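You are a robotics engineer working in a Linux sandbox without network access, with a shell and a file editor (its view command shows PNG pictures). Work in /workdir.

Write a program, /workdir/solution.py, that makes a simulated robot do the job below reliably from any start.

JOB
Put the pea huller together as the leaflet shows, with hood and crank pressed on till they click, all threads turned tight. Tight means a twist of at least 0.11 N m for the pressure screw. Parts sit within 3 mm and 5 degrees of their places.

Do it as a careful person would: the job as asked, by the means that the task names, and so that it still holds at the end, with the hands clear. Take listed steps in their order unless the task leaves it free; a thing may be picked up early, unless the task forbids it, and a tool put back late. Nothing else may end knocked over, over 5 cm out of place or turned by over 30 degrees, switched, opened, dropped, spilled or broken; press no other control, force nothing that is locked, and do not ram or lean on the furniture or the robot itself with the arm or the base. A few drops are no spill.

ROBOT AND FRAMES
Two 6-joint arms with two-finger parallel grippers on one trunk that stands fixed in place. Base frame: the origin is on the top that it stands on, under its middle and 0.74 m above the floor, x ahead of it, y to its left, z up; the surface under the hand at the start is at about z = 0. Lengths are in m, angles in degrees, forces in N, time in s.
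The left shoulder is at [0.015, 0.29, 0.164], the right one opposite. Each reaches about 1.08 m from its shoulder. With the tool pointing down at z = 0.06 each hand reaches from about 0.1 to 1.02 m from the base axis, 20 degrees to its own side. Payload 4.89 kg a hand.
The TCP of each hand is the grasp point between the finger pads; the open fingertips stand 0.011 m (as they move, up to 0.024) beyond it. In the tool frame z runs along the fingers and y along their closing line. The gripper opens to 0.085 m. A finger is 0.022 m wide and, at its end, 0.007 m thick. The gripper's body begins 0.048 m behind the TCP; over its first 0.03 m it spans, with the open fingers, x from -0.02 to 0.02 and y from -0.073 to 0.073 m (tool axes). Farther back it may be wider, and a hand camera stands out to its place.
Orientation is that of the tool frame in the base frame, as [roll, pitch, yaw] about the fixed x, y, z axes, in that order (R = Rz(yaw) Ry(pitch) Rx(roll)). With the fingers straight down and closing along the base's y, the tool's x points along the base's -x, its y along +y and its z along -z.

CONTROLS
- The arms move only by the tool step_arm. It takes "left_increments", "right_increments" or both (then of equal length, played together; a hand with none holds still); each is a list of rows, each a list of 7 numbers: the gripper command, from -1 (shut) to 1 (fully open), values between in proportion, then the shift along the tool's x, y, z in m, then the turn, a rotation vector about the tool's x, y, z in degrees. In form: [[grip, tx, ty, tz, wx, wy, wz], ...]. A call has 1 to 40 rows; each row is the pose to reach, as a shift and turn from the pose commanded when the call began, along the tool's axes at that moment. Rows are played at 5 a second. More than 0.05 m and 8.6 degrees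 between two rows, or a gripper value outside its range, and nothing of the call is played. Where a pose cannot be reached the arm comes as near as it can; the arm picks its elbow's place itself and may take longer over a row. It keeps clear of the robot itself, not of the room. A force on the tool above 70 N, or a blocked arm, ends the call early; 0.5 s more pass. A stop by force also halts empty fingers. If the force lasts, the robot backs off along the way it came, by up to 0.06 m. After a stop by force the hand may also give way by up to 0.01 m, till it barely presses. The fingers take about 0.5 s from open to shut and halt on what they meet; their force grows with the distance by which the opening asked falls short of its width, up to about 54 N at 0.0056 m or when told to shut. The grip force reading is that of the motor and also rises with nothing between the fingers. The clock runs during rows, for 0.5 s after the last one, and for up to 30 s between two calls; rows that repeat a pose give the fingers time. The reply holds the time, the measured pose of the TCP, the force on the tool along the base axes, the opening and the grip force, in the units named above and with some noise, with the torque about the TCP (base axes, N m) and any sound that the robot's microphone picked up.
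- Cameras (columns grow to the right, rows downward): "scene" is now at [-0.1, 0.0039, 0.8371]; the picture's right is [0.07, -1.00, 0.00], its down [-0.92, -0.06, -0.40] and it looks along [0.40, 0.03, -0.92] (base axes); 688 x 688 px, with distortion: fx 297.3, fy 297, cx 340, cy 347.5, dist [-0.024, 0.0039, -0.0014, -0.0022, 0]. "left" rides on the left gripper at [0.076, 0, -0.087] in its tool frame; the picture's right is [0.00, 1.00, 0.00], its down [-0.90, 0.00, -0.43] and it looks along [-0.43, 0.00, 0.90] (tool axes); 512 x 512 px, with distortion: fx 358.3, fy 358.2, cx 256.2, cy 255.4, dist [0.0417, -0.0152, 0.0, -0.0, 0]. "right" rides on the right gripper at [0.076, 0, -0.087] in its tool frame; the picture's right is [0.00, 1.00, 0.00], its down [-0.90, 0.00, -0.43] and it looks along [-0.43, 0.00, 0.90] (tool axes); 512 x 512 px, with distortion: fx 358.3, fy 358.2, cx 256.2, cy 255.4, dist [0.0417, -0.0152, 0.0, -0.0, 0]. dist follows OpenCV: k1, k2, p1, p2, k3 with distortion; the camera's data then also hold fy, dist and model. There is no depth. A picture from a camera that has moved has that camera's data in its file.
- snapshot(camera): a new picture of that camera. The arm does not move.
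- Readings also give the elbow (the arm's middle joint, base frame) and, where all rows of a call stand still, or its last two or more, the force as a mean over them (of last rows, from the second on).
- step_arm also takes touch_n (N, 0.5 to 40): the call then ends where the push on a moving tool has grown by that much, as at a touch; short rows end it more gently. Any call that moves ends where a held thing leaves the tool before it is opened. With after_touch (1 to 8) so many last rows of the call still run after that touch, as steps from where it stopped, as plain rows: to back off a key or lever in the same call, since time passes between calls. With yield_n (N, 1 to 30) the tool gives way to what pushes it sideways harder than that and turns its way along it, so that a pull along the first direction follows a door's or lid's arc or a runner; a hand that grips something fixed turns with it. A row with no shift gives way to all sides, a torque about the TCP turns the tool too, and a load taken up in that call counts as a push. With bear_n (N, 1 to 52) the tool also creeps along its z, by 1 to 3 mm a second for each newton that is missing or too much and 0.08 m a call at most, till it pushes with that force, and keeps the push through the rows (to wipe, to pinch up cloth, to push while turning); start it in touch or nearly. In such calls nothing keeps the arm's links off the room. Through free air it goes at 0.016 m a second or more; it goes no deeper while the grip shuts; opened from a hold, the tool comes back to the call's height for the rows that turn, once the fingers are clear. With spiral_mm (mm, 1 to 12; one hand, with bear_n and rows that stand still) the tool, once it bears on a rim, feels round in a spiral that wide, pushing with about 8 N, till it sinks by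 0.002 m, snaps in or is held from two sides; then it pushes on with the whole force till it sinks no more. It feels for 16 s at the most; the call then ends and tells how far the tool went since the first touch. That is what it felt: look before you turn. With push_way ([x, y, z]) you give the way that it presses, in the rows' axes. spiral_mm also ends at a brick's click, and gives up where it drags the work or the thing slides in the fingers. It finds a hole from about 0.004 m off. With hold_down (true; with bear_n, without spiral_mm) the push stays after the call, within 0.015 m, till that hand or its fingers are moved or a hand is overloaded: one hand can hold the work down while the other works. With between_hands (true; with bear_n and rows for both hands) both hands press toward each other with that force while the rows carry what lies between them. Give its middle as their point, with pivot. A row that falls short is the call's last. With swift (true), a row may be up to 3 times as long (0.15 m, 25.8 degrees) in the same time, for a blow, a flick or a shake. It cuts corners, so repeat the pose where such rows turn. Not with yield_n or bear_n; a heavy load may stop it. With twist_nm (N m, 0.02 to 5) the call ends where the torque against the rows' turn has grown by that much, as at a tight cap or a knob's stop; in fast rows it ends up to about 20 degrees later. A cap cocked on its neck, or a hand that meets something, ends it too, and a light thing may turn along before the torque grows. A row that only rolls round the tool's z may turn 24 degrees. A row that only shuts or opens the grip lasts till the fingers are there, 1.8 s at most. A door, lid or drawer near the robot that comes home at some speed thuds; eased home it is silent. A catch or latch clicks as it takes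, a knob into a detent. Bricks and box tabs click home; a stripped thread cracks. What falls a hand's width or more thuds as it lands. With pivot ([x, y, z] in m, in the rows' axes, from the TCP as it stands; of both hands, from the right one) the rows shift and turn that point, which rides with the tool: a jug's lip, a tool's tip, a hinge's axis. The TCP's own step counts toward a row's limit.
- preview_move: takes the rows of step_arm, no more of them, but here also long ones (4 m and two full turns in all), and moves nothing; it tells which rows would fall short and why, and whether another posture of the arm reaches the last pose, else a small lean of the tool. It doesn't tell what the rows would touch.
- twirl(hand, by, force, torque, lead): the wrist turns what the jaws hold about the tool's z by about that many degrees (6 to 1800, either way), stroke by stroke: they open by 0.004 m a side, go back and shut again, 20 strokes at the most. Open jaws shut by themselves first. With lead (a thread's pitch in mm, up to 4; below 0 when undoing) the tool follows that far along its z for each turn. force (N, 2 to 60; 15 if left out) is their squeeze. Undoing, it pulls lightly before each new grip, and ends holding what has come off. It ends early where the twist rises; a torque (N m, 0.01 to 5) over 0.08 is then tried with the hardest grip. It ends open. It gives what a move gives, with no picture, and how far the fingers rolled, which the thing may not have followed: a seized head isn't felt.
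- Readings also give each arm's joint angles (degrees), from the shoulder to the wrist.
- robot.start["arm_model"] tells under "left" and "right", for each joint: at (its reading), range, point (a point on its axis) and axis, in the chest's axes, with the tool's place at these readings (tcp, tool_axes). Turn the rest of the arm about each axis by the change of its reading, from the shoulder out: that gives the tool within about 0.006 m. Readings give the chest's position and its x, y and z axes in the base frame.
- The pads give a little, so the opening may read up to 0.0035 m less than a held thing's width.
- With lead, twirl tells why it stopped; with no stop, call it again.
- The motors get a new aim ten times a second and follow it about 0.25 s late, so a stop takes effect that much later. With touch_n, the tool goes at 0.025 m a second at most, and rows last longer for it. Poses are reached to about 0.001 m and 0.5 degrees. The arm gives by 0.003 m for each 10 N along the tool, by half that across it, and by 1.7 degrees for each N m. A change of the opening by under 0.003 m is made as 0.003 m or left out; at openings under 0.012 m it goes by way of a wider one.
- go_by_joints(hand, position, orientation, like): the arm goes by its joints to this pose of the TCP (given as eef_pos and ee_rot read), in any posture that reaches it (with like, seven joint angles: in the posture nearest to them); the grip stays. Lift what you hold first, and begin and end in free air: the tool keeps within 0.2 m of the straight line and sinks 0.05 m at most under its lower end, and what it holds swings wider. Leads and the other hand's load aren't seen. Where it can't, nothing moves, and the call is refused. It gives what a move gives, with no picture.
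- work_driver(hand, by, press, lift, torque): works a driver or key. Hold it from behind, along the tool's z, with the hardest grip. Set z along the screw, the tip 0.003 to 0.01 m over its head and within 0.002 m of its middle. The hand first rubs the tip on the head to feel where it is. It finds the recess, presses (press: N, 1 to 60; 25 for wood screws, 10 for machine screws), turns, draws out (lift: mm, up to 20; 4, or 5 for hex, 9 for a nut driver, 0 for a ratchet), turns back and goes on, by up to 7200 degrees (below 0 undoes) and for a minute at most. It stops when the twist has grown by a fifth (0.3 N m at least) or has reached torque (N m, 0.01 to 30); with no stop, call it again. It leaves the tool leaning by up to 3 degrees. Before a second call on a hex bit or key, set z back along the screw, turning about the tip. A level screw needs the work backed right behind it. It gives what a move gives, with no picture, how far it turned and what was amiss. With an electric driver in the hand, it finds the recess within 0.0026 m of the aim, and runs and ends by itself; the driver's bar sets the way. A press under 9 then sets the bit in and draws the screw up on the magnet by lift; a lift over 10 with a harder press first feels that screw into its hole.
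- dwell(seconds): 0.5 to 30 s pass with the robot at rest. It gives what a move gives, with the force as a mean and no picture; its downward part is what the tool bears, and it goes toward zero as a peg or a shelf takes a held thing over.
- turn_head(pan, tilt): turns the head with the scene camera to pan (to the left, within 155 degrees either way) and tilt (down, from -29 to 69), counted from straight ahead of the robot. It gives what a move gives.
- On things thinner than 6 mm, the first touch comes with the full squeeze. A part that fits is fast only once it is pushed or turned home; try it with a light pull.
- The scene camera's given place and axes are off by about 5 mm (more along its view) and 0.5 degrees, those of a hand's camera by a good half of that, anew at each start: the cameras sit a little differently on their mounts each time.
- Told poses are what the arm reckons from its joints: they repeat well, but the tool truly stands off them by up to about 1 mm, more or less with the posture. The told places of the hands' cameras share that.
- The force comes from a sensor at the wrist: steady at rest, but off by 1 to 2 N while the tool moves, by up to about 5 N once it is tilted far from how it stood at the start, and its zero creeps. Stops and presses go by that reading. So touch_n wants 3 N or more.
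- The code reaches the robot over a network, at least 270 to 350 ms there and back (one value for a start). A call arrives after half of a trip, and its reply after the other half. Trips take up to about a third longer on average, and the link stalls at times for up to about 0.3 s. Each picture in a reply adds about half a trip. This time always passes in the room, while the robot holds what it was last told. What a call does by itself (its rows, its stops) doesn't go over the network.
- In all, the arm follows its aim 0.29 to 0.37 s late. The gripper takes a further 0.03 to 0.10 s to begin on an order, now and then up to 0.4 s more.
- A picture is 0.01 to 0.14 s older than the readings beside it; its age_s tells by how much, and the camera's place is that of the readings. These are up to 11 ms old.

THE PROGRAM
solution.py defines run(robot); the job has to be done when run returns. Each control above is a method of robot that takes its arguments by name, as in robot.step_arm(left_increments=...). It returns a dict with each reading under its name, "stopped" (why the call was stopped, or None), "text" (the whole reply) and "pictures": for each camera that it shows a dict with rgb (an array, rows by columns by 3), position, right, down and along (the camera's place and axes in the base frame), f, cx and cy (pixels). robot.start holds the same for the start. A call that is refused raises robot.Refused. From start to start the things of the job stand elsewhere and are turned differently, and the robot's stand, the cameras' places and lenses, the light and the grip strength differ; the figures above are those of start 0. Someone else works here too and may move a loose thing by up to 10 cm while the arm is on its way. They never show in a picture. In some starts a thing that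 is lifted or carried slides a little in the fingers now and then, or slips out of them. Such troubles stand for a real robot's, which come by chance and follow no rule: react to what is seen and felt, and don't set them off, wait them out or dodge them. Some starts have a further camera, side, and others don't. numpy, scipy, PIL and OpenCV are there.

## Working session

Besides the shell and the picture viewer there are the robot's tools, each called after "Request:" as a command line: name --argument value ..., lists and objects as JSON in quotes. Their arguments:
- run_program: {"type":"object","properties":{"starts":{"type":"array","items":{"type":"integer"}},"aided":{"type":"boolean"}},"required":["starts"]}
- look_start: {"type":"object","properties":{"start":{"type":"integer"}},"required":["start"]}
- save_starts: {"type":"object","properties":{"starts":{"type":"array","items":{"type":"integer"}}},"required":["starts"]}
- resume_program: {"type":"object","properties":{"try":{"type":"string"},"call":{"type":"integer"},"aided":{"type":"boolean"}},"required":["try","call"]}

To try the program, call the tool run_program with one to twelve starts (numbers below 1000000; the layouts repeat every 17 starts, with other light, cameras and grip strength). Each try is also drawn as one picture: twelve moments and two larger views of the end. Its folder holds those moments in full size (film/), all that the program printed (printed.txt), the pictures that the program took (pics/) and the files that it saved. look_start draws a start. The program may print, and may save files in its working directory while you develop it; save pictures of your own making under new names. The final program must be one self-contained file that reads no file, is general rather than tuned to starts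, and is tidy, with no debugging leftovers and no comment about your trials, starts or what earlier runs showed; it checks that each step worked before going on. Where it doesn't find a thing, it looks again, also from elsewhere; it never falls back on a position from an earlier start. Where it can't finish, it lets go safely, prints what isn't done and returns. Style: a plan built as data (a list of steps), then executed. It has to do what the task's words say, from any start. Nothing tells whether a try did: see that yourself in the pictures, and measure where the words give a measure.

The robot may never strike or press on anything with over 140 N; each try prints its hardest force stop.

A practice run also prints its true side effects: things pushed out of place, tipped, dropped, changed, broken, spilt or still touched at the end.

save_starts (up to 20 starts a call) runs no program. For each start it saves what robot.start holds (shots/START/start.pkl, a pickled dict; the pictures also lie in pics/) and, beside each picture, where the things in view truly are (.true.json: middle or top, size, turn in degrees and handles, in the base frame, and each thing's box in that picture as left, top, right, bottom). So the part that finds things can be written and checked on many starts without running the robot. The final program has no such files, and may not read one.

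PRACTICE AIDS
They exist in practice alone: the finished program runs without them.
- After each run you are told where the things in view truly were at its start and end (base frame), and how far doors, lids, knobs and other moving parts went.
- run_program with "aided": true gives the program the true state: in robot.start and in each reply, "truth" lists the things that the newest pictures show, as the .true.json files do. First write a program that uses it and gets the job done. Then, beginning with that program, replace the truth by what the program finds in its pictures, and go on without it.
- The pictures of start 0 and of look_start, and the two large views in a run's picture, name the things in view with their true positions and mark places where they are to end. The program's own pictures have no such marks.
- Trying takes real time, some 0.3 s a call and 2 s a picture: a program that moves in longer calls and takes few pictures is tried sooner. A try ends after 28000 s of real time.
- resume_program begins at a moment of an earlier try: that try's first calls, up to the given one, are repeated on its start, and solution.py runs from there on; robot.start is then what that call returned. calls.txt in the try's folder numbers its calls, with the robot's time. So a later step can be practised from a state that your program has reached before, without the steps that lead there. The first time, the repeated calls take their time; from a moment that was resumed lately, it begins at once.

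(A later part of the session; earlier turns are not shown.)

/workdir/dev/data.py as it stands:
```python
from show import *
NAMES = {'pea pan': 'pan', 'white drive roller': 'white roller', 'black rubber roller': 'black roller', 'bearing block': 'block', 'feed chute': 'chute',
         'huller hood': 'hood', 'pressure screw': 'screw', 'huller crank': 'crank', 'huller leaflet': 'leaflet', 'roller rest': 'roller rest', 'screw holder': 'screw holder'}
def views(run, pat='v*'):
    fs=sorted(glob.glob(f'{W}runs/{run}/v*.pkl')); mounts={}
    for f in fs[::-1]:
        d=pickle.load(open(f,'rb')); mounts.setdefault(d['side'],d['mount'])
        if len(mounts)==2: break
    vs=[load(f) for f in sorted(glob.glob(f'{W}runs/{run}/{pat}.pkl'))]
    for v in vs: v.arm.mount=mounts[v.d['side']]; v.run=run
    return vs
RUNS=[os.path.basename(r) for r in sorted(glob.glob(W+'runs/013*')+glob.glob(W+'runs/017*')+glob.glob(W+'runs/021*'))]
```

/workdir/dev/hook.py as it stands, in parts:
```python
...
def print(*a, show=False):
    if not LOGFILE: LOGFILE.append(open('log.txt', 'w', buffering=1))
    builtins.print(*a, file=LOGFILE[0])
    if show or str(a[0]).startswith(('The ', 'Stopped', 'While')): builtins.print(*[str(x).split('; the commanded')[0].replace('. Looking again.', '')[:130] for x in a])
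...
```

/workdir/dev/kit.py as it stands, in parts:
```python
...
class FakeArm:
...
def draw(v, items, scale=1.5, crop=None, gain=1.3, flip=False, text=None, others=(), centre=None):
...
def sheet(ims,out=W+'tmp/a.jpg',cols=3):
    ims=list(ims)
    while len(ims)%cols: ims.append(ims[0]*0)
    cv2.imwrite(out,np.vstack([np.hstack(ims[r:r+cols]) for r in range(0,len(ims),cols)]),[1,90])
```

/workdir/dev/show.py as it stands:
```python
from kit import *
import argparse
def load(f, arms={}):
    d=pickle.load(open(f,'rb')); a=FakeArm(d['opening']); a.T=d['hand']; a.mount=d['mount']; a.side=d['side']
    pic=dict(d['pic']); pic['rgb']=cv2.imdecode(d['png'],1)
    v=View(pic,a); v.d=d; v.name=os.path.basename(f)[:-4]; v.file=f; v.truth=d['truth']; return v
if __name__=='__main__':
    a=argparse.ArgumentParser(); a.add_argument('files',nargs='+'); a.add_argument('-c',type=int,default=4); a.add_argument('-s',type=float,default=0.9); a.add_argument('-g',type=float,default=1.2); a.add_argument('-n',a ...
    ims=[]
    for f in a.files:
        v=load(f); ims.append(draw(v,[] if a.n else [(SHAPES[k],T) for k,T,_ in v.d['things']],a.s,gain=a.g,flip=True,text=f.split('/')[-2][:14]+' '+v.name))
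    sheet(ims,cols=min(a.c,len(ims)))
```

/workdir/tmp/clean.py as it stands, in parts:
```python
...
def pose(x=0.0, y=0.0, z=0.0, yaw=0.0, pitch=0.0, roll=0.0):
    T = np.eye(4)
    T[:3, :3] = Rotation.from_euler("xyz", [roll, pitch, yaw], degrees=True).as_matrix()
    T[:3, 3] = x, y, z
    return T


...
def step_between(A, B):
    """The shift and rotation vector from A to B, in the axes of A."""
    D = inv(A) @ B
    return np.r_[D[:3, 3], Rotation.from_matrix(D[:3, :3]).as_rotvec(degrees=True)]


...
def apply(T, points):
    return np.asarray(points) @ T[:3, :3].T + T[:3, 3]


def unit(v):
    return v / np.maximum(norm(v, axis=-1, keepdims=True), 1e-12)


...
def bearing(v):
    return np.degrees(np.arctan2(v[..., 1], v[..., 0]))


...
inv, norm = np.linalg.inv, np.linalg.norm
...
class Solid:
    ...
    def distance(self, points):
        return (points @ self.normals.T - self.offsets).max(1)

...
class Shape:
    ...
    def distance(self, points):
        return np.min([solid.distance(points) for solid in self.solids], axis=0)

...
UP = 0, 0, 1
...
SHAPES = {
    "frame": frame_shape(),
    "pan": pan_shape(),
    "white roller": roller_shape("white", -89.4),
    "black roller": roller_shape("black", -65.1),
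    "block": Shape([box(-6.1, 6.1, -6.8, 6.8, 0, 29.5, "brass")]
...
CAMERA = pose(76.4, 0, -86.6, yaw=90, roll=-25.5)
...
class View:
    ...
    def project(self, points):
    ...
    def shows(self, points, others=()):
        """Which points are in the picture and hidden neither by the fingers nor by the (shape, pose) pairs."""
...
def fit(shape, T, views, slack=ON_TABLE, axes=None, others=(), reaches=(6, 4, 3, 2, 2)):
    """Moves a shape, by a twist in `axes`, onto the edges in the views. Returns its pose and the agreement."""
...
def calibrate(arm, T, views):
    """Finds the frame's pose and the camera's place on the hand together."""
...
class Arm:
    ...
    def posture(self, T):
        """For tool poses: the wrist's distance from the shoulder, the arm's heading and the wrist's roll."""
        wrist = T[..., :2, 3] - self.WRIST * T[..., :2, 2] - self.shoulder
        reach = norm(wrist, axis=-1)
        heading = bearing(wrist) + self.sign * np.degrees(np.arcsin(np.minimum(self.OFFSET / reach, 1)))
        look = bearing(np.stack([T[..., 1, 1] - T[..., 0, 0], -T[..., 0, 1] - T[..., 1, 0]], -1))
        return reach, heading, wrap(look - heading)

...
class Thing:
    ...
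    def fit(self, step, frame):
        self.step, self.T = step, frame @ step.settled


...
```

```bash
cd /workdir; grep -v 'preview every\|^>> in_hand' runs/022_start15/log.txt | awk '/slipped out/{f=1} f' | grep -v "^\[.*w85" | cut -c1-220 | head -40; grep -B6 'slipped out' runs/022_start15/log.txt | cut -c1-200; cd dev; python3 show.py $(ls ../runs/022_start15/*seek* | tail -5) -c 3 -s 1.1
```

```text
The pan: it slipped out of the fingers. Looking again.
>> back_off real 888 cpu 113
[335] 638s l n3  [279.4 126.  209.8] [ 179.9    0.  -132.1] F[ 0.5 -0.3  0.3] w10.6/0
[336] 639s l n4  [279.3 126.1 240.3] [ 180.     0.  -132.1] F[0.  0.3 0.4] w10.6/0
[337] 641s l n1  [279.3 126.1 240.1] [ 179.9    0.  -132.1] F[0.  0.3 0.5] w10.6/0
>> seek_pan real 892 cpu 113
  VIEW v059_seek_pan
  VIEW v060_seek_pan
  fit pan [216.9  98.8  -8.   -3.6   6.2   0. ] moved [ -5.   -1.  -16.   -3.6   6.2   0.1] mis 23.6 agree 0.53
  BEST pan [ 339.9  221.2   40.7 -178.5   -3.5  -98.8] aloft a0.84 c0.65 s0.30 d0.10 | next [339.5 219.9  41.1 178.4   1.1  82.2] aloft a0.78 c0.66 s0.30 d0.10
  VIEW v061_seek_pan
  VIEW v062_seek_pan
  VIEW v063_seek_pan
  fit pan [221.2 101.2   8.1  -0.2  -1.7   0.1] moved [-0.6  1.3  0.1 -0.2 -1.7 -0. ] mis 2.5 agree 0.66
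  BEST pan [339.  217.9   4.    0.2   6.1  80.6] aloft a0.74 c0.87 s0.71 d0.10 | next [339.5 218.5   0.   -0.    0.   81.1] a0.59 c0.90 s0.73 d0.00
>> choose_pan real 932 cpu 124
The pan: no grip reaches it. Looking again.
>> back_off real 933 cpu 125
>> seek_pan real 941 cpu 125
  VIEW v064_seek_pan
  VIEW v065_seek_pan
  fit pan [221.5 100.9   2.6  -2.5  -0.1  -0. ] moved [-0.4  1.1 -5.4 -2.5 -0.1 -0.1] mis 7.4 agree 0.55
  BEST pan [339.5 220.8   0.    0.   -0.   80.9] a0.78 c0.76 s0.39 d0.00 | next [340.  221.2  41.9 179.8   3.8  80.4] aloft a0.86 c0.77 s0.38 d0.10
  VIEW v066_seek_pan
  VIEW v067_seek_pan
  VIEW v068_seek_pan
  fit pan [226.  102.7   6.3   4.9  -0.2   0.1] moved [ 4.1  2.8 -1.7  4.9 -0.2 -0. ] mis 5.6 agree 0.52
  BEST pan [339.1 217.5   3.6  -0.    4.5  81. ] aloft a0.83 c0.82 s0.67 d0.10 | next [339.6 219.9   0.   -0.   -0.   81.1] a0.69 c0.84 s0.67 d0.00
>> choose_pan real 981 cpu 137
The pan: no grip reaches it. Looking again.
>> back_off real 982 cpu 138
>> seek_pan real 991 cpu 138
  VIEW v069_seek_pan
  VIEW v070_seek_pan
  fit pan [222.   99.7   3.6  -4.5   0.4   0.2] moved [ 0.1 -0.1 -4.4 -4.5  0.4  0.1] mis 8.2 agree 0.52
  BEST pan [339.6 220.6   0.    0.   -0.   80.9] a0.77 c0.75 s0.39 d0.00 | next [337.9 218.8  43.4 177.2   0.4  80.6] aloft a0.90 c0.78 s0.38 d0.10
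  VIEW v071_seek_pan
  VIEW v072_seek_pan
  VIEW v073_seek_pan
  fit pan [224.6 103.5   6.8   4.    0.   -2. ] moved [ 2.7  3.6 -1.2  4.  -0.  -2.1] mis 5.1 agree 0.43
  fit pan [381.4 244.8  -0.    0.   -0.   74.3] moved [ 0.5 -0.2  0.   0.  -0.  -0.2] mis 0.6 agree 0.93
[330] 626s l n2  [361.9 176.6  78.3] [-179.9    0.  -105.7] F[ 0.1 -0.1  0.5] w35.3/0
[331] 629s l n8 {'touch_n': 8} [362.3 176.5  40.2] [-179.9    0.  -105.7] F[0.1 0.1 0.9] w35.3/0
[332] 631s l n3  [362.2 176.5  40.2] [-179.9   -0.1 -105.7] F[-0.5  0.   1.3] w17.9/43
[333] 633s l n4 {'touch_n': 15} [361.9 176.4  65.2] [-179.9   -0.1 -105.7] F[-0.2  0.2 -0.8] w17.9/43
[334] 636s l n16  [279.3 126.  209.9] [ 180.     0.  -132.1] F[ 0.5 -0.3  0.1] w0.0/32 heard: thud stopped in row 9 (left hand): the held thing left the tool
The pan: it slipped out of the fingers. Looking again.
```

View /workdir/tmp/a.jpg

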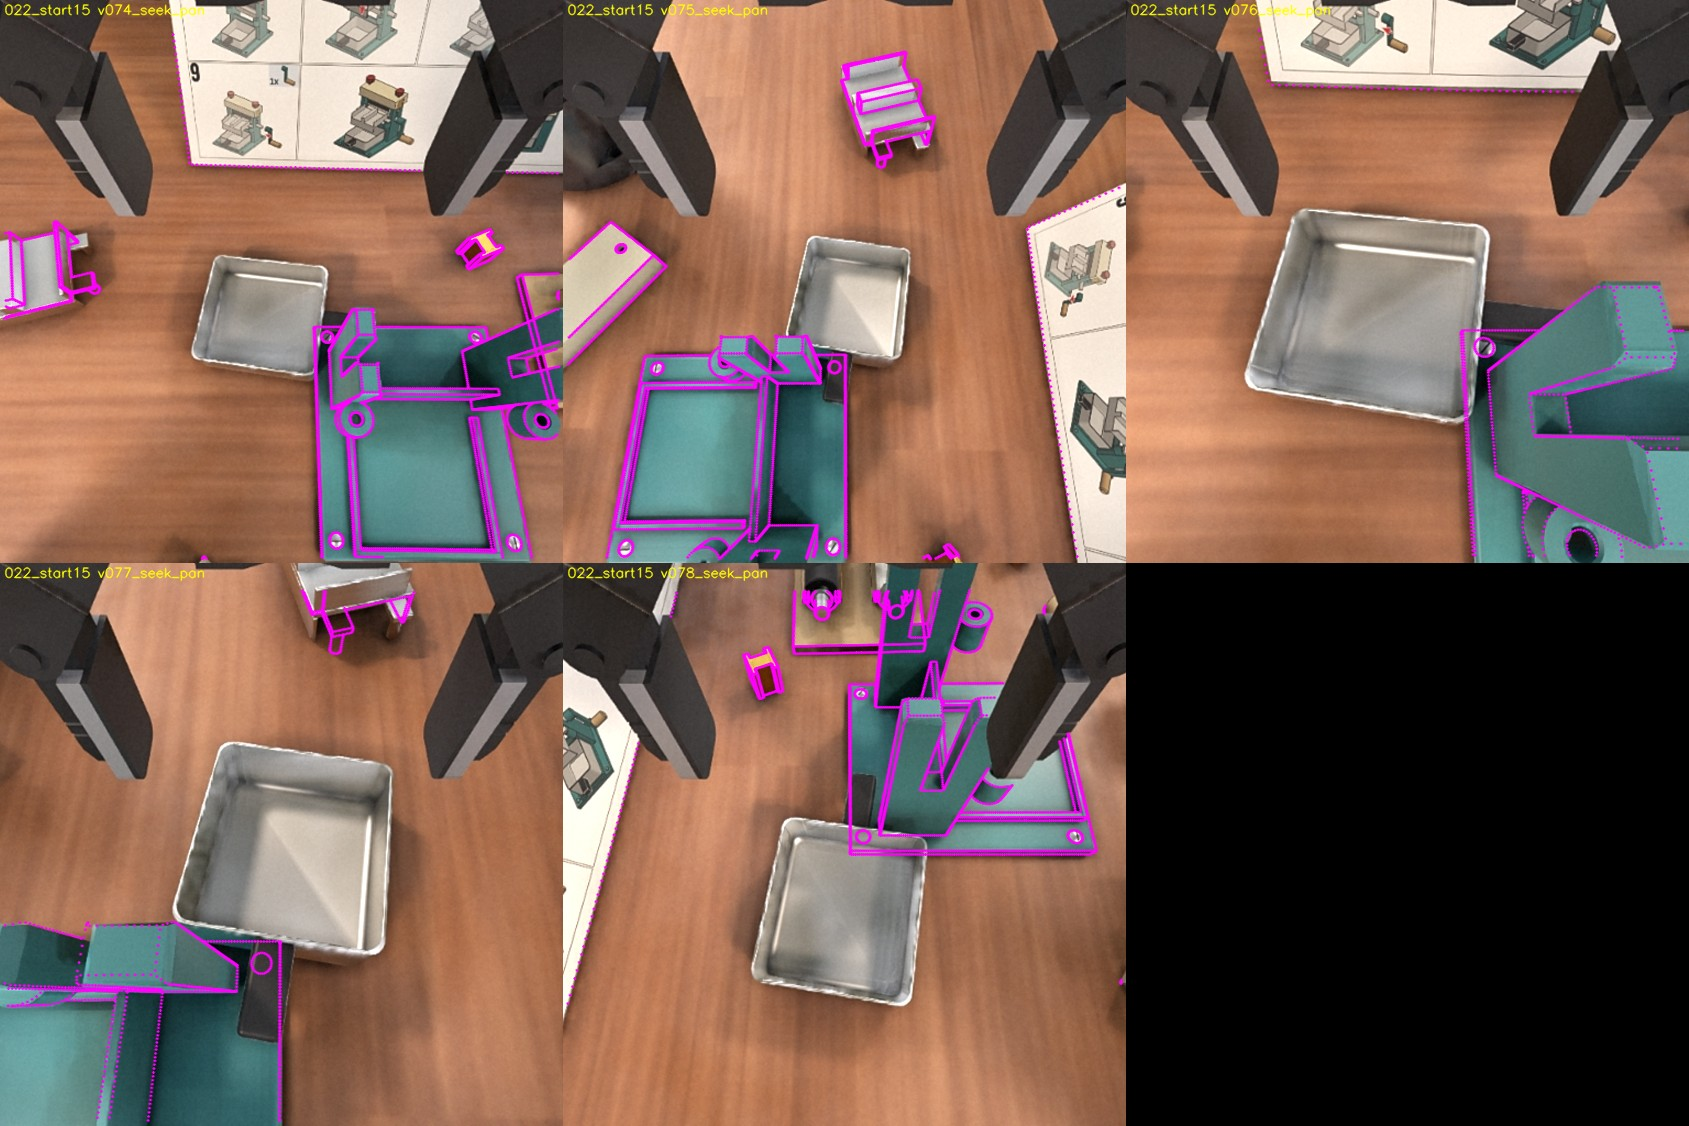

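```bash
cd /workdir/dev; cat > w1.py <<'EOF'
import sys; sys.path.insert(0,'/workdir/tmp')
from clean import *
import pickle
np.set_printoptions(precision=1, suppress=True, linewidth=200)
class R: start=pickle.load(open('/workdir/shots/0/start.pkl','rb'))
def joints(self,T):
    heading=np.radians(self.posture(T)[1])
    ahead=np.stack([np.cos(heading),np.sin(heading),0*heading],-1); side=np.cross(UP,ahead)
    W=T[...,:3,3]-self.WRIST*T[...,:3,2]
    P5=W-100*unit(np.cross(T[...,:3,2],side))
    P4=P5+self.sign*127*side
    S=np.r_[self.shoulder,164]-self.sign*7*side
    d=P4-S; L=norm(d); a=(425**2-392**2+L*L)/(2*L); h=np.sqrt(425**2-a*a)
    E=S+unit(d)*a+np.cross(unit(d),side)*h
    return W,P5,P4,E
for s in 'left','right':
    a=Arm(R,s,[]); print(joints(a,a.T), R.start[s+'_elbow'])
a=Arm(R,'left',[])
d=pickle.load(open('/workdir/runs/022_start9/v067_in_hand_block.pkl','rb'))
for p in (140.2,-163.8,58.8,89.9,29.9),(140.1,-159.1,59.6,89.9,32.7),(140.1,-159.1,49,89.9,32.7):
    T=pose(*p,180); W,P5,P4,E=joints(a,T); print(W,P5,P4,E)
    for k,U,f in d['things']:
        pts=np.array([W,P5,(P5+P4)/2,P4]+[P4+unit(E-P4)*t for t in (50,100,150,200)])
        ds=SHAPES[k].distance(apply(inv(U),pts))
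        if ds.min()<120: print('  ',k,ds)
EOF
python3 w1.py
```

```text
(array([621.6,  82.5, 543.4]), array([527.2, 115.4, 543.4]), array([568.9, 235.3, 543.4]), array([199.2, 364.1, 561.7])) [0.1989, 0.364, 0.562]
(array([ 489. , -276.3,  635.3]), array([ 389. , -278.5,  635.3]), array([ 391.9, -405.5,  635.3]), array([   3.2, -414.3,  585.2])) [0.0029, -0.4141, 0.5851]
[140.4 -43.2 268.6] [100.9  36.5 222.8] [214.6  93.  222.8] [124.3 274.7 558.2]
   frame [136.6 114.2  87.   87.  129.8 172.6 215.4 258.2]
   black roller [172.5 165.1 125.4 100.4 144.3 188.2 232.1 276. ]
[140.3 -28.4 263.2] [100.5  48.9 213.7] [213.4 107.  213.7] [127.2 274.3 557.6]
   frame [131.2 114.5  81.7  77.9 121.8 165.6 209.5 253.4]
   black roller [168.2 159.8 118.5  91.5 136.4 181.3 226.2 271.1]
[140.3 -28.4 252.6] [100.5  48.9 203.1] [213.4 107.  203.1] [132.3 264.4 552.9]
   frame [120.6 114.5  71.1  67.3 111.9 156.5 201.2 245.8]
   white roller [182.2 169.8 132.6 110.5 156.1 201.6 247.2 292.8]
   black roller [159.8 153.4 110.1  81.6 126.8 172.1 217.7 263.2]
```

```bash
cd /workdir; cat runs/*/log.txt runs/*/printed.txt | grep -o 'stopped in row.*' | sed 's/stopped in row [0-9]* (\(left\|right\) hand)//; s/[0-9.]\+/N/g' | sort | uniq -c | sort -rn | head -20; cat runs/02*/log.txt | grep "^\[" | grep -v preview | sed 's/.*w[0-9.]*\/[0-9]*//; s/stopped in row.*//; s/[0-9.]\+/N/g' | sort | uniq -c | sort -rn | head -20;  cat runs/02*/log.txt | grep "preview" | sed 's/.*preview//; s/[0-9.]\+/N/g' | cut -c1-130 | sort | uniq -c | sort -rn | head -8
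```

```text
    428 : TOUCH
    138 : the arm was blocked (forearm on something outside)
     43 : the force on the tool changed by as much as was asked; the commanded pose now lies on the row's line, as far along as th
     41 : the force on the tool changed by as much as was asked; the commanded pose now lies on the row's line, as far along as t
     13 : the force on the tool changed by as much as was asked; the commanded pose now lies on the row's line, as far along as 
     11 : the held thing left the tool
     10 : the force on the tool changed by as much as was asked; the commanded pose now lies on the row's line, as far along as the tool got"]
      8 : the held thing left the tool; the commanded pose is now the measured one
      4 : the arm was blocked
      1 : the force on the tool changed by as much as was asked; the commanded pose now lies on the row's line, as far along as the tool got
   3032 
    420  
    213  hardest press of base, trunk or arm so far: N N stops so far: N
    142  the left forearm leant on something, up to N N hardest press of base, trunk or arm so far: N N stops so far: N 
     23  fingers rolled: N strokes: N stopped: the twist at the wrist rose to the torque asked for
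     23  fingers rolled: N strokes: N
     21  heard: snap
     14  the left forearm leant on something, up to N N hardest press of base, trunk or arm so far: N N stops so far: N
     11  hardest press of base, trunk or arm so far: N N stops so far: N 
      6  heard: thud 
      2  heard: snap 
      1  left hand out of reach, approached as far as the arm can: row N (row N: joint N at its end (N is at the shoulder); short by N m and N degrees) hardest press of base, trunk or arm so far: N N stops so far: N
    553  every row is in reach
     12  right hand would fall short: row N, N, N, N (row N: joint N at its end (N is at the shoulder); short by N m and N degrees; no cle
      9  right hand would fall short: row N (row N: the arm would meet the robot's body; short by N m and N degrees; no clear posture reac
      6  right hand would fall short: row N, N, N, N, N, N, N, N, N, N, N, N, N (row N: the arm would meet the other arm; short by N m and
      6  right hand would fall short: row N, N, N, N, N, N, N (row N: the arm would meet the other arm; short by N m and N degrees; anothe
      6  left hand would fall short: row N, N, N, N, N (row N: the arm would meet the robot's body; short by N m and N degrees; another po
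      6  left hand would fall short: row N (row N: the arm would meet the robot's body; short by N m and N degrees; no clear posture reach
      4  left hand would fall short: row N, N, N, N, N (row N: the arm would meet the robot's body; short by N m and N degrees; no clear p
```

```bash
cd /workdir/dev; cat > tmp1.py <<'EOF'
from data import *
ims=[]
for f in sorted(glob.glob(W+'runs/022_start9/v06[2-6]*')+glob.glob(W+'runs/022_start9/v07[6-9]*')+glob.glob(W+'runs/022_start9/v080*')):
    v=load(f); c=v.project(np.array([[181,-147,10.]]))[0]
    ims.append(draw(v,[],2.5,crop=(380,380),gain=1.0,flip=True,text=v.name,centre=c))
sheet(ims,cols=5)
EOF
python3 tmp1.py
```

```text
(no output)
```

View /workdir/tmp/a.jpg

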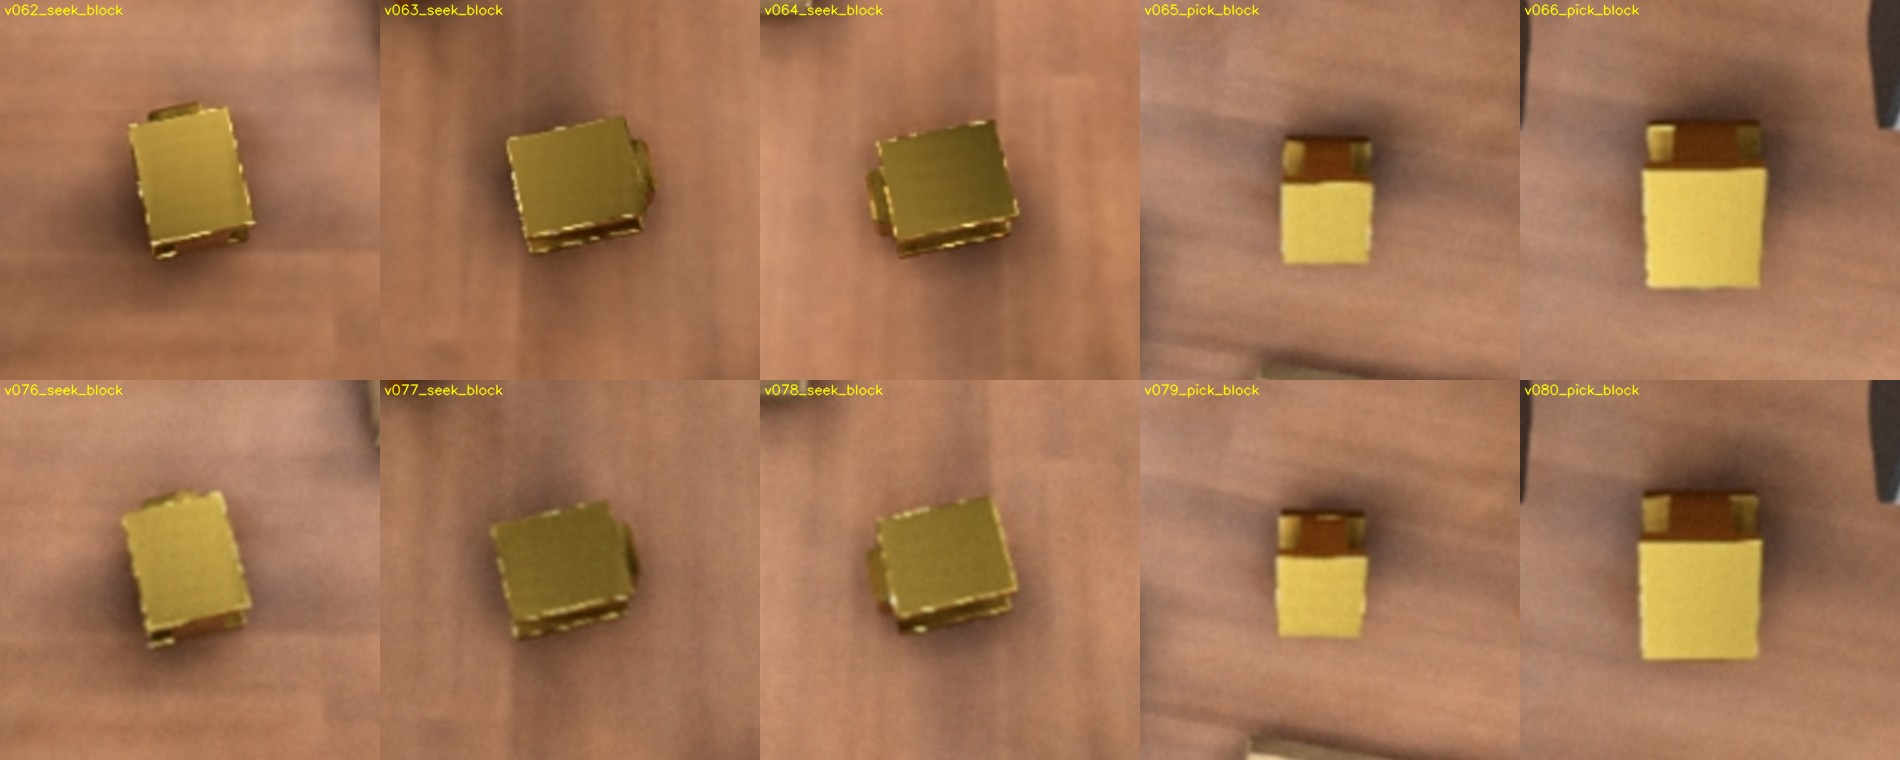

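```bash
cd /workdir/dev; grep '^mount' ../runs/022_*/log.txt; grep -B2 'VIEW v07[678]\|VIEW v06[234]' ../runs/022_start9/log.txt | cut -c1-140; cat > tmp1.py <<'EOF'
from data import *
for pat,T0 in (('v06[234]*',pose(198.9,-143.3,10.4,-78.2,0,90)),('v07[678]*',pose(196.3,-143.8,10.4,-78.3,0,90))):
  for f in sorted(glob.glob(W+'runs/022_start9/'+pat)):
    v=load(f); T,a=fit(SHAPES['block'],T0,[v]); print(v.name,v.d['side'],apply(T,SHAPES['block'].centre),bearing(T[:2,0]),a, v.hand[:3,3], v.d['pic'].get('age_s'), np.array(v.d['pic']['position'])*1000-apply(v.hand,CAMERA[:3,3]))
EOF
python3 tmp1.py
```

```text
../runs/022_start12/log.txt:mount right [-0.4 -1.8  0.8  0.1 -0.2 -0. ] [ 189.9 -100.8    0.    -0.     0.     0. ]
../runs/022_start12/log.txt:mount left [ 0.7  0.6 -4.4 -0.3 -0.   0.3] [ 189.8 -100.6    0.    -0.     0.     0.1]
../runs/022_start13/log.txt:mount right [-4.2 -2.4  7.2 -0.5  0.2  0.2] [288.7  49.6   0.    0.    0.    0.2]
../runs/022_start13/log.txt:mount left [ 0.7  2.   0.8 -0.2  0.3  0.1] [289.7  50.2   0.    0.    0.    0.1]
../runs/022_start14/log.txt:mount right [ 1.7 -1.4 -1.4  0.2 -0.1 -0.2] [290.6  49.4  -0.    0.    0.    0.1]
../runs/022_start14/log.txt:mount left [ 1.3  0.6  3.6  0.   0.  -0.1] [289.3  49.3  -0.   -0.    0.    0.1]
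../runs/022_start15/log.txt:mount right [ 2.9  2.3 -7.7 -0.2  0.  -0. ] [289.6 100.3  -0.    0.    0.   -0. ]
../runs/022_start15/log.txt:mount left [ 0.9 -1.4 -1.7 -0.4  0.5 -0.1] [289.6 100.   -0.    0.    0.    0.1]
../runs/022_start16/log.txt:mount right [ 3.1 -0.  -2.2  0.2  0.   0.2] [290.1 -99.6  -0.   -0.    0.   -0.1]
../runs/022_start16/log.txt:mount left [ 1.  -1.4 -0.8 -0.1 -0.1  0.1] [ 289.9 -100.2    0.    -0.     0.     0. ]
../runs/022_start9/log.txt:mount right [ 1.7  0.7  1.2  0.2  0.1 -0.2] [240.8 150.8   0.    0.   -0.    0.2]
../runs/022_start9/log.txt:mount left [ 3.6 -4.  -0.6 -0.  -0.2  0.3] [239.2 151.9   0.    0.    0.   -0.2]
[267] preview every row is in reach
[268] 554s r n17  [ 201.6 -146.2  112. ] [ 179.9   -5.1 -179.8] F[-0.4 -0.3  0. ] w85.2/0
  VIEW v062_seek_block
[270] preview every row is in reach
[271] 559s r n19  [ 185.3 -129.2  111.9] [180.   -5.2 -90.1] F[-0.3 -0.6  0.3] w85.2/0
  VIEW v063_seek_block
--
[274] 565s r n20  [ 185.1 -151.7  194.6] [179.9  -4.9 152.2] F[ 0.1 -0.1 -0.1] w85.2/0
[275] 569s r n12  [ 183.9 -163.2  111.9] [-179.9   -5.    90.3] F[0.  0.1 0.1] w85.2/0
  VIEW v064_seek_block
--
[369] preview every row is in reach
[370] 768s l n17  [ 199.1 -147.3  111.9] [ 180.    -4.6 -180. ] F[0.4 0.2 0.1] w84.9/0 hardest press of base, trunk or arm so far: 132 N sto
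  VIEW v076_seek_block
[372] preview every row is in reach
[373] 774s l n19  [ 181.7 -129.   111.9] [179.8  -5.  -90. ] F[0.2 0.5 0.1] w84.9/0 hardest press of base, trunk or arm so far: 132 N stops 
  VIEW v077_seek_block
--
[376] 780s l n20  [ 182.1 -151.9  195.1] [180.   -4.9 152.1] F[0.4 0.5 0.2] w84.9/0 hardest press of base, trunk or arm so far: 132 N stops 
[377] 783s l n12  [ 182.1 -164.3  111.4] [-179.8   -5.2   90.2] F[ 0.1 -0.2  0.5] w84.9/0 hardest press of base, trunk or arm so far: 132 N 
  VIEW v078_seek_block
v062_seek_block right [ 183.36 -146.88   10.4 ] -78.02937940545954 0.9590611194744517 [ 201.6 -146.2  112. ] 0.05 [0.11 0.05 0.04]
v063_seek_block right [ 184.03 -146.29   10.4 ] -77.88774090173293 0.8628697690962835 [ 185.3 -129.2  111.9] 0.04 [ 0.02 -0.04  0.02]
v064_seek_block right [ 183.36 -146.08   10.4 ] -77.27421917748032 0.9263284479675398 [ 183.9 -163.2  111.9] 0.026 [ 0.07 -0.   -0.25]
v076_seek_block left [ 181.69 -145.77   10.4 ] -77.86693865548509 0.9215405492679637 [ 199.1 -147.3  111.9] 0.028 [0.28 0.76 0.13]
v077_seek_block left [ 180.71 -147.28   10.4 ] -75.98331757070673 0.8118516928132983 [ 181.7 -129.   111.9] 0.033 [0.21 0.77 0.58]
v078_seek_block left [ 183.67 -146.61   10.4 ] -77.02079753180269 0.8987664042406563 [ 182.1 -164.3  111.4] 0.02 [0.16 0.79 0.39]
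```

```bash
cd /workdir/dev; cat > tmp1.py <<'EOF'
from data import *
for run in '022_start9','022_start12':
  for f in sorted(glob.glob(W+f'runs/{run}/v*.pkl'))[:90:3]:
    v=load(f); print(v.name.ljust(26),v.d['side'][0], np.array(v.d['pic']['position'])*1000-apply(v.hand,CAMERA[:3,3]), np.array(v.d['pic']['position'])*1000-apply(v.d['hand'],CAMERA[:3,3]), step_between(v.d['hand'],v.hand)[3:])
EOF
python3 tmp1.py; grep -A22 '>> measure_frame' ../runs/022_start9/log.txt | cut -c1-150 | tail -22
```

```text
v001_survey                r [-0.23  0.15 -0.55] [-0.13  0.25 -0.51] [0.07 0.05 0.  ]
v004_survey                r [ 0.35  0.06 -0.5 ] [ 0.4  -0.04 -0.47] [-0.07  0.03  0.01]
v007_survey                r [ 0.2   0.15 -0.26] [ 0.34  0.17 -0.22] [ 0.03  0.07 -0.02]
v010_measure_frame         r [ 0.01  0.1  -0.13] [-0.04 -0.1  -0.16] [-0.02 -0.03 -0.13]
v013_survey                l [0.76 0.37 0.39] [0.77 0.3  0.39] [-0.01  0.01 -0.04]
v016_measure_frame         l [0.28 1.13 0.21] [0.24 1.11 0.18] [ 0.06 -0.02 -0.04]
v019_pick_pan              l [0.19 0.76 0.29] [0.09 0.73 0.2 ] [ 0.01 -0.07 -0.03]
v022_check_pan             l [0.39 0.62 0.22] [0.3 0.6 0.3] [ 0.02  0.06 -0.01]
v025_in_hand_whiteroller   l [ 0.65  0.82 -0.18] [ 0.63  0.8  -0.17] [ 0.02  0.01 -0.04]
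v028_seek_blackroller      l [0.6  0.66 0.  ] [ 0.56  0.59 -0.03] [-0.1  -0.02  0.06]
v031_seek_blackroller      l [0.14 0.87 0.23] [0.12 0.9  0.25] [ 0.04  0.02 -0.03]
v034_seek_blackroller      l [0.13 1.05 0.53] [-0.    1.12  0.59] [ 0.09  0.05 -0.01]
v037_seek_blackroller      l [0.1  0.82 0.06] [0.05 0.75 0.04] [ 0.05 -0.03 -0.1 ]
v040_seek_blackroller      r [ 0.18 -0.02 -0.17] [ 0.26 -0.13 -0.13] [-0.04  0.04 -0.03]
v043_seek_blackroller      r [-0.1  -0.04  0.14] [-0.2  -0.14  0.07] [ 0.07 -0.06 -0.  ]
v046_pick_blackroller      r [-0.1   0.1  -0.14] [ 0.01  0.03 -0.2 ] [-0.   -0.05 -0.08]
v049_pick_blackroller      r [ 0.32 -0.05 -0.3 ] [ 0.22 -0.16 -0.33] [-0.08 -0.02 -0.03]
v052_pick_block            r [0.2  0.09 0.02] [ 0.2  -0.01 -0.03] [-0.01 -0.04 -0.05]
v055_seek_block            r [ 0.04 -0.02 -0.45] [-0.1  -0.18 -0.55] [-0.04 -0.09 -0.08]
v058_pick_block            r [-0.12  0.01 -0.27] [-0.21 -0.04 -0.37] [ 0.   -0.07  0.02]
v061_seek_block            r [-0.27  0.2  -0.37] [-0.23  0.26 -0.33] [-0.    0.04 -0.03]
v064_seek_block            r [ 0.07 -0.   -0.25] [-0.09 -0.16 -0.13] [-0.1   0.1  -0.01]
v067_in_hand_block         l [0.41 0.79 0.04] [0.26 0.7  0.31] [-0.07  0.14 -0.03]
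v070_in_hand_block         l [0.4  0.62 0.32] [0.3  0.59 0.42] [-0.06  0.05 -0.01]
v073_in_hand_block         l [0.37 0.71 0.18] [0.46 0.56 0.2 ] [ 0.12 -0.03 -0.02]
v076_seek_block            l [0.28 0.76 0.13] [0.31 0.7  0.15] [-0.01  0.01 -0.04]
v079_pick_block            l [ 0.54  1.23 -0.01] [0.64 1.28 0.03] [-0.01 -0.06 -0.01]
v082_in_hand_block         l [0.3  0.92 0.05] [0.26 0.91 0.08] [-0.01  0.02 -0.01]
v085_in_hand_block         l [0.33 0.67 0.31] [0.31 0.65 0.37] [-0.    0.03 -0.01]
v088_seek_block            l [0.14 0.8  0.18] [0.1  0.74 0.15] [-0.02 -0.03 -0.02]
v001_survey                r [-0.05  0.08 -0.19] [-0.01  0.2  -0.18] [0.02 0.02 0.06]
v004_measure_frame         r [ 0.03  0.16 -0.58] [ 0.    0.17 -0.6 ] [ 0.05 -0.02 -0.05]
v007_measure_frame         r [ 0.71 -0.36 -0.38] [ 0.77 -0.26 -0.34] [ 0.06  0.04 -0.  ]
v010_survey                l [-0.34 -0.85  0.4 ] [-0.25 -0.73  0.44] [0.02 0.05 0.08]
v013_measure_frame         l [-0.48 -0.77 -0.16] [-0.55 -0.59  0.18] [0.03 0.19 0.01]
v016_seek_pan              r [ 0.09 -0.29 -0.35] [ 0.1  -0.23 -0.35] [ 0.07  0.   -0.04]
v019_seek_pan              r [ 0.17 -0.49 -0.49] [ 0.17 -0.38 -0.41] [ 0.02  0.07 -0.02]
v022_pick_pan              r [-0.2  -0.05 -0.17] [-0.13  0.07 -0.07] [ 0.01  0.07 -0.06]
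v025_in_hand_pan           r [-0.02 -0.37 -0.28] [ 0.   -0.17 -0.26] [0.11 0.02 0.02]
v028_in_hand_pan           r [ 0.08 -0.17 -0.43] [ 0.14  0.04 -0.37] [0.12 0.04 0.02]
v031_seek_pan              r [-0.04 -0.29 -0.39] [-0.11 -0.1  -0.25] [ 0.06  0.11 -0.01]
v034_seek_pan              r [-0.03 -0.3  -0.05] [-0.12 -0.22 -0.11] [-0.01 -0.05 -0.06]
v037_in_hand_pan           r [-0.12 -0.05 -0.32] [-0.1   0.13 -0.3 ] [ 0.13  0.01 -0.02]
v040_pick_whiteroller      l [-0.48 -0.99  0.62] [-0.56 -0.78  0.43] [ 0.01 -0.14 -0.08]
v043_pick_blackroller      l [-0.89 -0.88  0.37] [-0.96 -0.65  0.17] [-0.02 -0.16 -0.03]
v046_check_blackroller     l [-0.7  -0.69  0.29] [-0.7  -0.55  0.17] [ 0.03 -0.09 -0.03]
v049_in_hand_block         r [ 0.47  0.07 -0.48] [ 0.45  0.15 -0.5 ] [ 0.08 -0.01 -0.03]
v052_pick_block            r [ 0.14 -0.11  0.02] [ 0.1   0.01 -0.1 ] [-0.03 -0.09  0.03]
v055_pick_chute            r [ 0.25 -0.28 -0.18] [ 0.34 -0.19 -0.07] [ 0.04  0.08 -0.03]
v058_check_chute           r [-0.35 -0.06 -0.41] [-0.4   0.1  -0.36] [-0.11  0.03  0.  ]
v061_in_hand_hood          r [-0.09 -0.26 -0.43] [-0.08  0.   -0.19] [ 0.    0.17 -0.01]
v064_pick_screw            l [-0.49 -0.91  0.37] [-0.6  -0.69  0.26] [-0.15 -0.07 -0.01]
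v067_pick_screw            l [-0.82 -1.03  0.35] [-0.92 -0.86  0.17] [-0.01 -0.13  0.  ]
v070_check_screw           l [-0.44 -0.85  0.22] [-0.45 -0.8   0.17] [ 0.04 -0.03 -0.02]
v073_in_hand_crank         l [-0.65 -0.79  0.16] [-0.72 -0.65  0.03] [-0.04 -0.09  0.  ]
v076_seek_crank            l [-0.59 -0.88  0.3 ] [-0.55 -0.71  0.33] [ 0.14  0.02 -0.04]
v079_pick_crank            l [-0.5  -0.83  0.41] [-0.59 -0.7   0.32] [-0.05 -0.08  0.02]
v082_seek_crank            l [-0.68 -0.72  0.11] [-0.63 -0.48  0.29] [-0.03  0.15 -0.01]
v085_seek_crank            l [-0.78 -0.54  0.55] [-0.92 -0.32  0.39] [ 0.01 -0.13 -0.11]
v088_check_crank           l [-0.72 -0.78  0.14] [-0.71 -0.7   0.26] [-0.02  0.07  0.02]
[50] preview every row is in reach
[51] 103s l n5  [171.3 150.3 305.2] [ 180.    -0.2 -179.9] F[0.1 0.6 0.1] w85.2/0
  VIEW v014_measure_frame
[53] preview every row is in reach
[54] 108s l n16  [210.8 280.8 292.9] [179.9  20.3  90.1] F[-0.1  0.2 -0.6] w85.2/0
  VIEW v015_measure_frame
[56] preview every row is in reach
[57] 114s l n20  [231.3  95.5 292.6] [ 180.    20.2 -138.4] F[0.  0.9 0.5] w85.2/0
[58] 116s l n8  [211.2  21.  292.9] [-179.9   19.9  -89.6] F[0.3 0.6 0.5] w85.2/0
  VIEW v016_measure_frame
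[60] preview every row is in reach
[61] 122s l n16  [187.6 150.8 456.3] [-179.9  -10.2 -179.9] F[-0.4  0.  -0.2] w85.2/0
  VIEW v017_measure_frame
  BEST leaflet [426.6 225.4   0.   -0.    0.    1.1] a0.72 c0.81 s0.69 d0.00 | next [465.1 191.5   0.    0.    0.   15.6] a0.34 c0.88 s0.61 d0.00
  BEST hood [ 330.2  471.3    0.    -0.     0.  -170. ] a0.88 c0.86 s1.32 d0.00 | next [326.9 488.    0.   -0.    0.    9.7] a0.74 c0.80 s1.12 d0.00
  BEST pan [ 276.7  325.2    0.    -0.    -0.  -176.7] a0.69 c0.47 s0.90 d0.00 | next [276.5 325.1   0.    0.   -0.    3.7] a0.62 c0.35 s0.70 d0.00
  BEST black roller [347.5 -65.5  23.1  -0.   -0.    0.7] a0.64 c0.78 s1.41 d0.00 | next [351.9 -64.7  23.1  -0.    0.    5.7] a0.47 c0.65 s1.14 d0.00
  BEST white roller [284.4 -65.3  23.1  -0.    0.   -0. ] a0.64 c0.84 s1.54 d0.00 | next [284.6 -64.2  23.1  -0.    0.  179.7] a0.57 c0.74 s1.45 d0.00
  BEST roller rest [316.3 -65.6  -0.    0.    0.  180. ] a0.68 c0.84 s1.34 d0.00 | next [312.9 -65.8  -0.   -0.   -0.  179.5] a0.59 c0.79 s1.29 d0.00
  BEST chute [188.8 503.8   0.    0.   -0.  -76.4] a0.55 c0.55 s0.52 d0.00 | next [179.2 544.1   0.    0.   -0.  103.4] a0.73 c0.36 s0.36 d0.00
  BEST crank [73.5 34.1 10.  -0.  -0.   4.8] a0.81 c0.81 s1.51 d0.00 | next [72.9 39.5 10.  -0.  -0.   5. ] a0.50 c0.51 s0.97 d0.00
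  BEST screw holder [ 266.1 -214.9   -0.    -0.     0.  -179.8] a0.85 c0.84 s1.28 d0.00 | next [ 256.2 -215.    -0.     0.    -0.  -179.7] a0.56 c0.71
```

```bash
cd /workdir/dev; export OMP_NUM_THREADS=1; cat > tmp1.py <<'EOF'
from data import *
runs=[os.path.basename(r) for r in sorted(glob.glob(W+'runs/022*'))]
P=np.array([[0,0,65.],[0,0,130]])
for run in runs:
    vs=views(run)
    for side in 'right','left':
        ms=[v for v in vs if 'measure' in v.name and v.d['side']==side]; arm=FakeArm(); arm.mount=CAMERA
        for v in vs:
            if v.d['side']==side: v.arm=arm
        F0=[T for k,T,f in vs[-1].d['things'] if k=='frame'][0]
        F,ag=calibrate(arm,F0,ms); m1=arm.mount
        off=np.mean([np.array(v.d['pic']['position'])*1000-apply(v.hand,CAMERA[:3,3]) for v in ms],0)
        more=[v for v in vs if v.d['side']==side and 'measure' not in v.name and not any(f and k in('chute','hood') for k,T,f in v.d['things']) and 'in_hand' not in v.name and v.shows(apply(F,SHAPES['frame'].points)).mean()>0.3]
        F2,ag2=calibrate(arm,F,ms+more); m2=arm.mount
        d=apply(m2@inv(m1),P)-P
        print(run.ljust(12),side[0],len(ms),len(more),f'{ag:.2f} {ag2:.2f}',F[:2,3]-np.round(F[:2,3]/10)*10,F2[:2,3]-np.round(F2[:2,3]/10)*10,'off',off,'tcp shift',d[0],d[1], [round(fit(SHAPES['frame'],F2,[v],(0,)*6,reaches=(2,))[1],2) for v in ms])
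EOF
python3 tmp1.py;  python3 show.py ../runs/022_start9/v01[4-7]* ../runs/022_start9/v00[89]* ../runs/022_start9/v01[01]* -c 4 -s 0.95 -n -g 1
```

```text
022_start12  r 4 12 0.76 0.75 [-0.08 -0.79] [-0.15 -0.67] off [ 0.24 -0.09 -0.48] tcp shift [-0.01 -0.31  0.46] [-0.05 -0.2   0.46] [np.float64(0.93), np.float64(0.7), np.float64(0.6), np.float64(0.84)]
022_start12  l 4 3 0.88 0.80 [-0.17 -0.58] [-0.11 -0.43] off [-0.51 -0.72  0.07] tcp shift [-0.64 -0.04  0.04] [-0.5  -0.    0.04] [np.float64(0.93), np.float64(0.83), np.float64(0.83), np.float64(0.9)]
022_start13  r 4 9 0.81 0.70 [-1.32 -0.45] [-0.88 -0.07] off [-0.    0.04 -0.43] tcp shift [-0.36  0.4  -0.31] [-0.39  0.36 -0.31] [np.float64(0.92), np.float64(0.64), np.float64(0.65), np.float64(0.91)]
022_start13  l 4 3 0.85 0.84 [-0.3   0.24] [-0.31  0.17] off [ 0.25 -1.12  0.29] tcp shift [-0.03  0.08  0.47] [-0.05  0.08  0.47] [np.float64(0.95), np.float64(0.77), np.float64(0.77), np.float64(0.88)]
022_start14  r 4 2 0.82 0.81 [ 0.56 -0.62] [ 0.56 -0.66] off [ 0.06  0.06 -0.29] tcp shift [0.29 0.06 0.08] [0.19 0.08 0.08] [np.float64(0.92), np.float64(0.76), np.float64(0.72), np.float64(0.88)]
022_start14  l 4 17 0.80 0.72 [-0.73 -0.74] [-0.74 -0.38] off [-0.54 -0.2   0.33] tcp shift [-0.08  0.56 -0.09] [-0.04  0.54 -0.09] [np.float64(0.93), np.float64(0.72), np.float64(0.7), np.float64(0.89)]
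022_start15  r 4 2 0.85 0.84 [-0.38  0.26] [-0.39  0.32] off [ 0.12 -0.09 -0.39] tcp shift [ 0.18  0.03 -0.13] [ 0.14  0.01 -0.13] [np.float64(0.92), np.float64(0.8), np.float64(0.76), np.float64(0.89)]
022_start15  l 4 30 0.87 0.81 [-0.44 -0.03] [-0.31 -0.14] off [-0.71 -0.69  0.16] tcp shift [-0.18  0.29  0.68] [-0.2   0.17  0.68] [np.float64(0.94), np.float64(0.77), np.float64(0.8), np.float64(0.88)]
022_start16  r 4 4 0.87 0.83 [0.12 0.35] [0.17 0.36] off [ 0.14  0.08 -0.14] tcp shift [-0.04 -0.39 -0.05] [-0.03 -0.35 -0.05] [np.float64(0.96), np.float64(0.8), np.float64(0.78), np.float64(0.95)]
022_start16  l 4 6 0.85 0.79 [-0.11 -0.17] [0.04 0.09] off [ 0.55 -0.21  0.21] tcp shift [-0.15  0.15  0.35] [-0.18  0.16  0.35] [np.float64(0.91), np.float64(0.83), np.float64(0.73), np.float64(0.91)]
022_start9   r 2 8 0.80 0.74 [0.79 0.82] [0.42 0.7 ] off [-0.2   0.08 -0.09] tcp shift [-0.31  0.6   0.11] [-0.2   0.53  0.11] [np.float64(0.72), np.float64(0.93)]
022_start9   l 4 13 0.75 0.71 [-0.75  1.87] [-0.59  1.57] off [0.33 0.81 0.22] tcp shift [-0.51 -1.13  0.25] [-0.44 -0.98  0.25] [np.float64(0.93), np.float64(0.51), np.float64(0.73), np.float64(0.88)]
```

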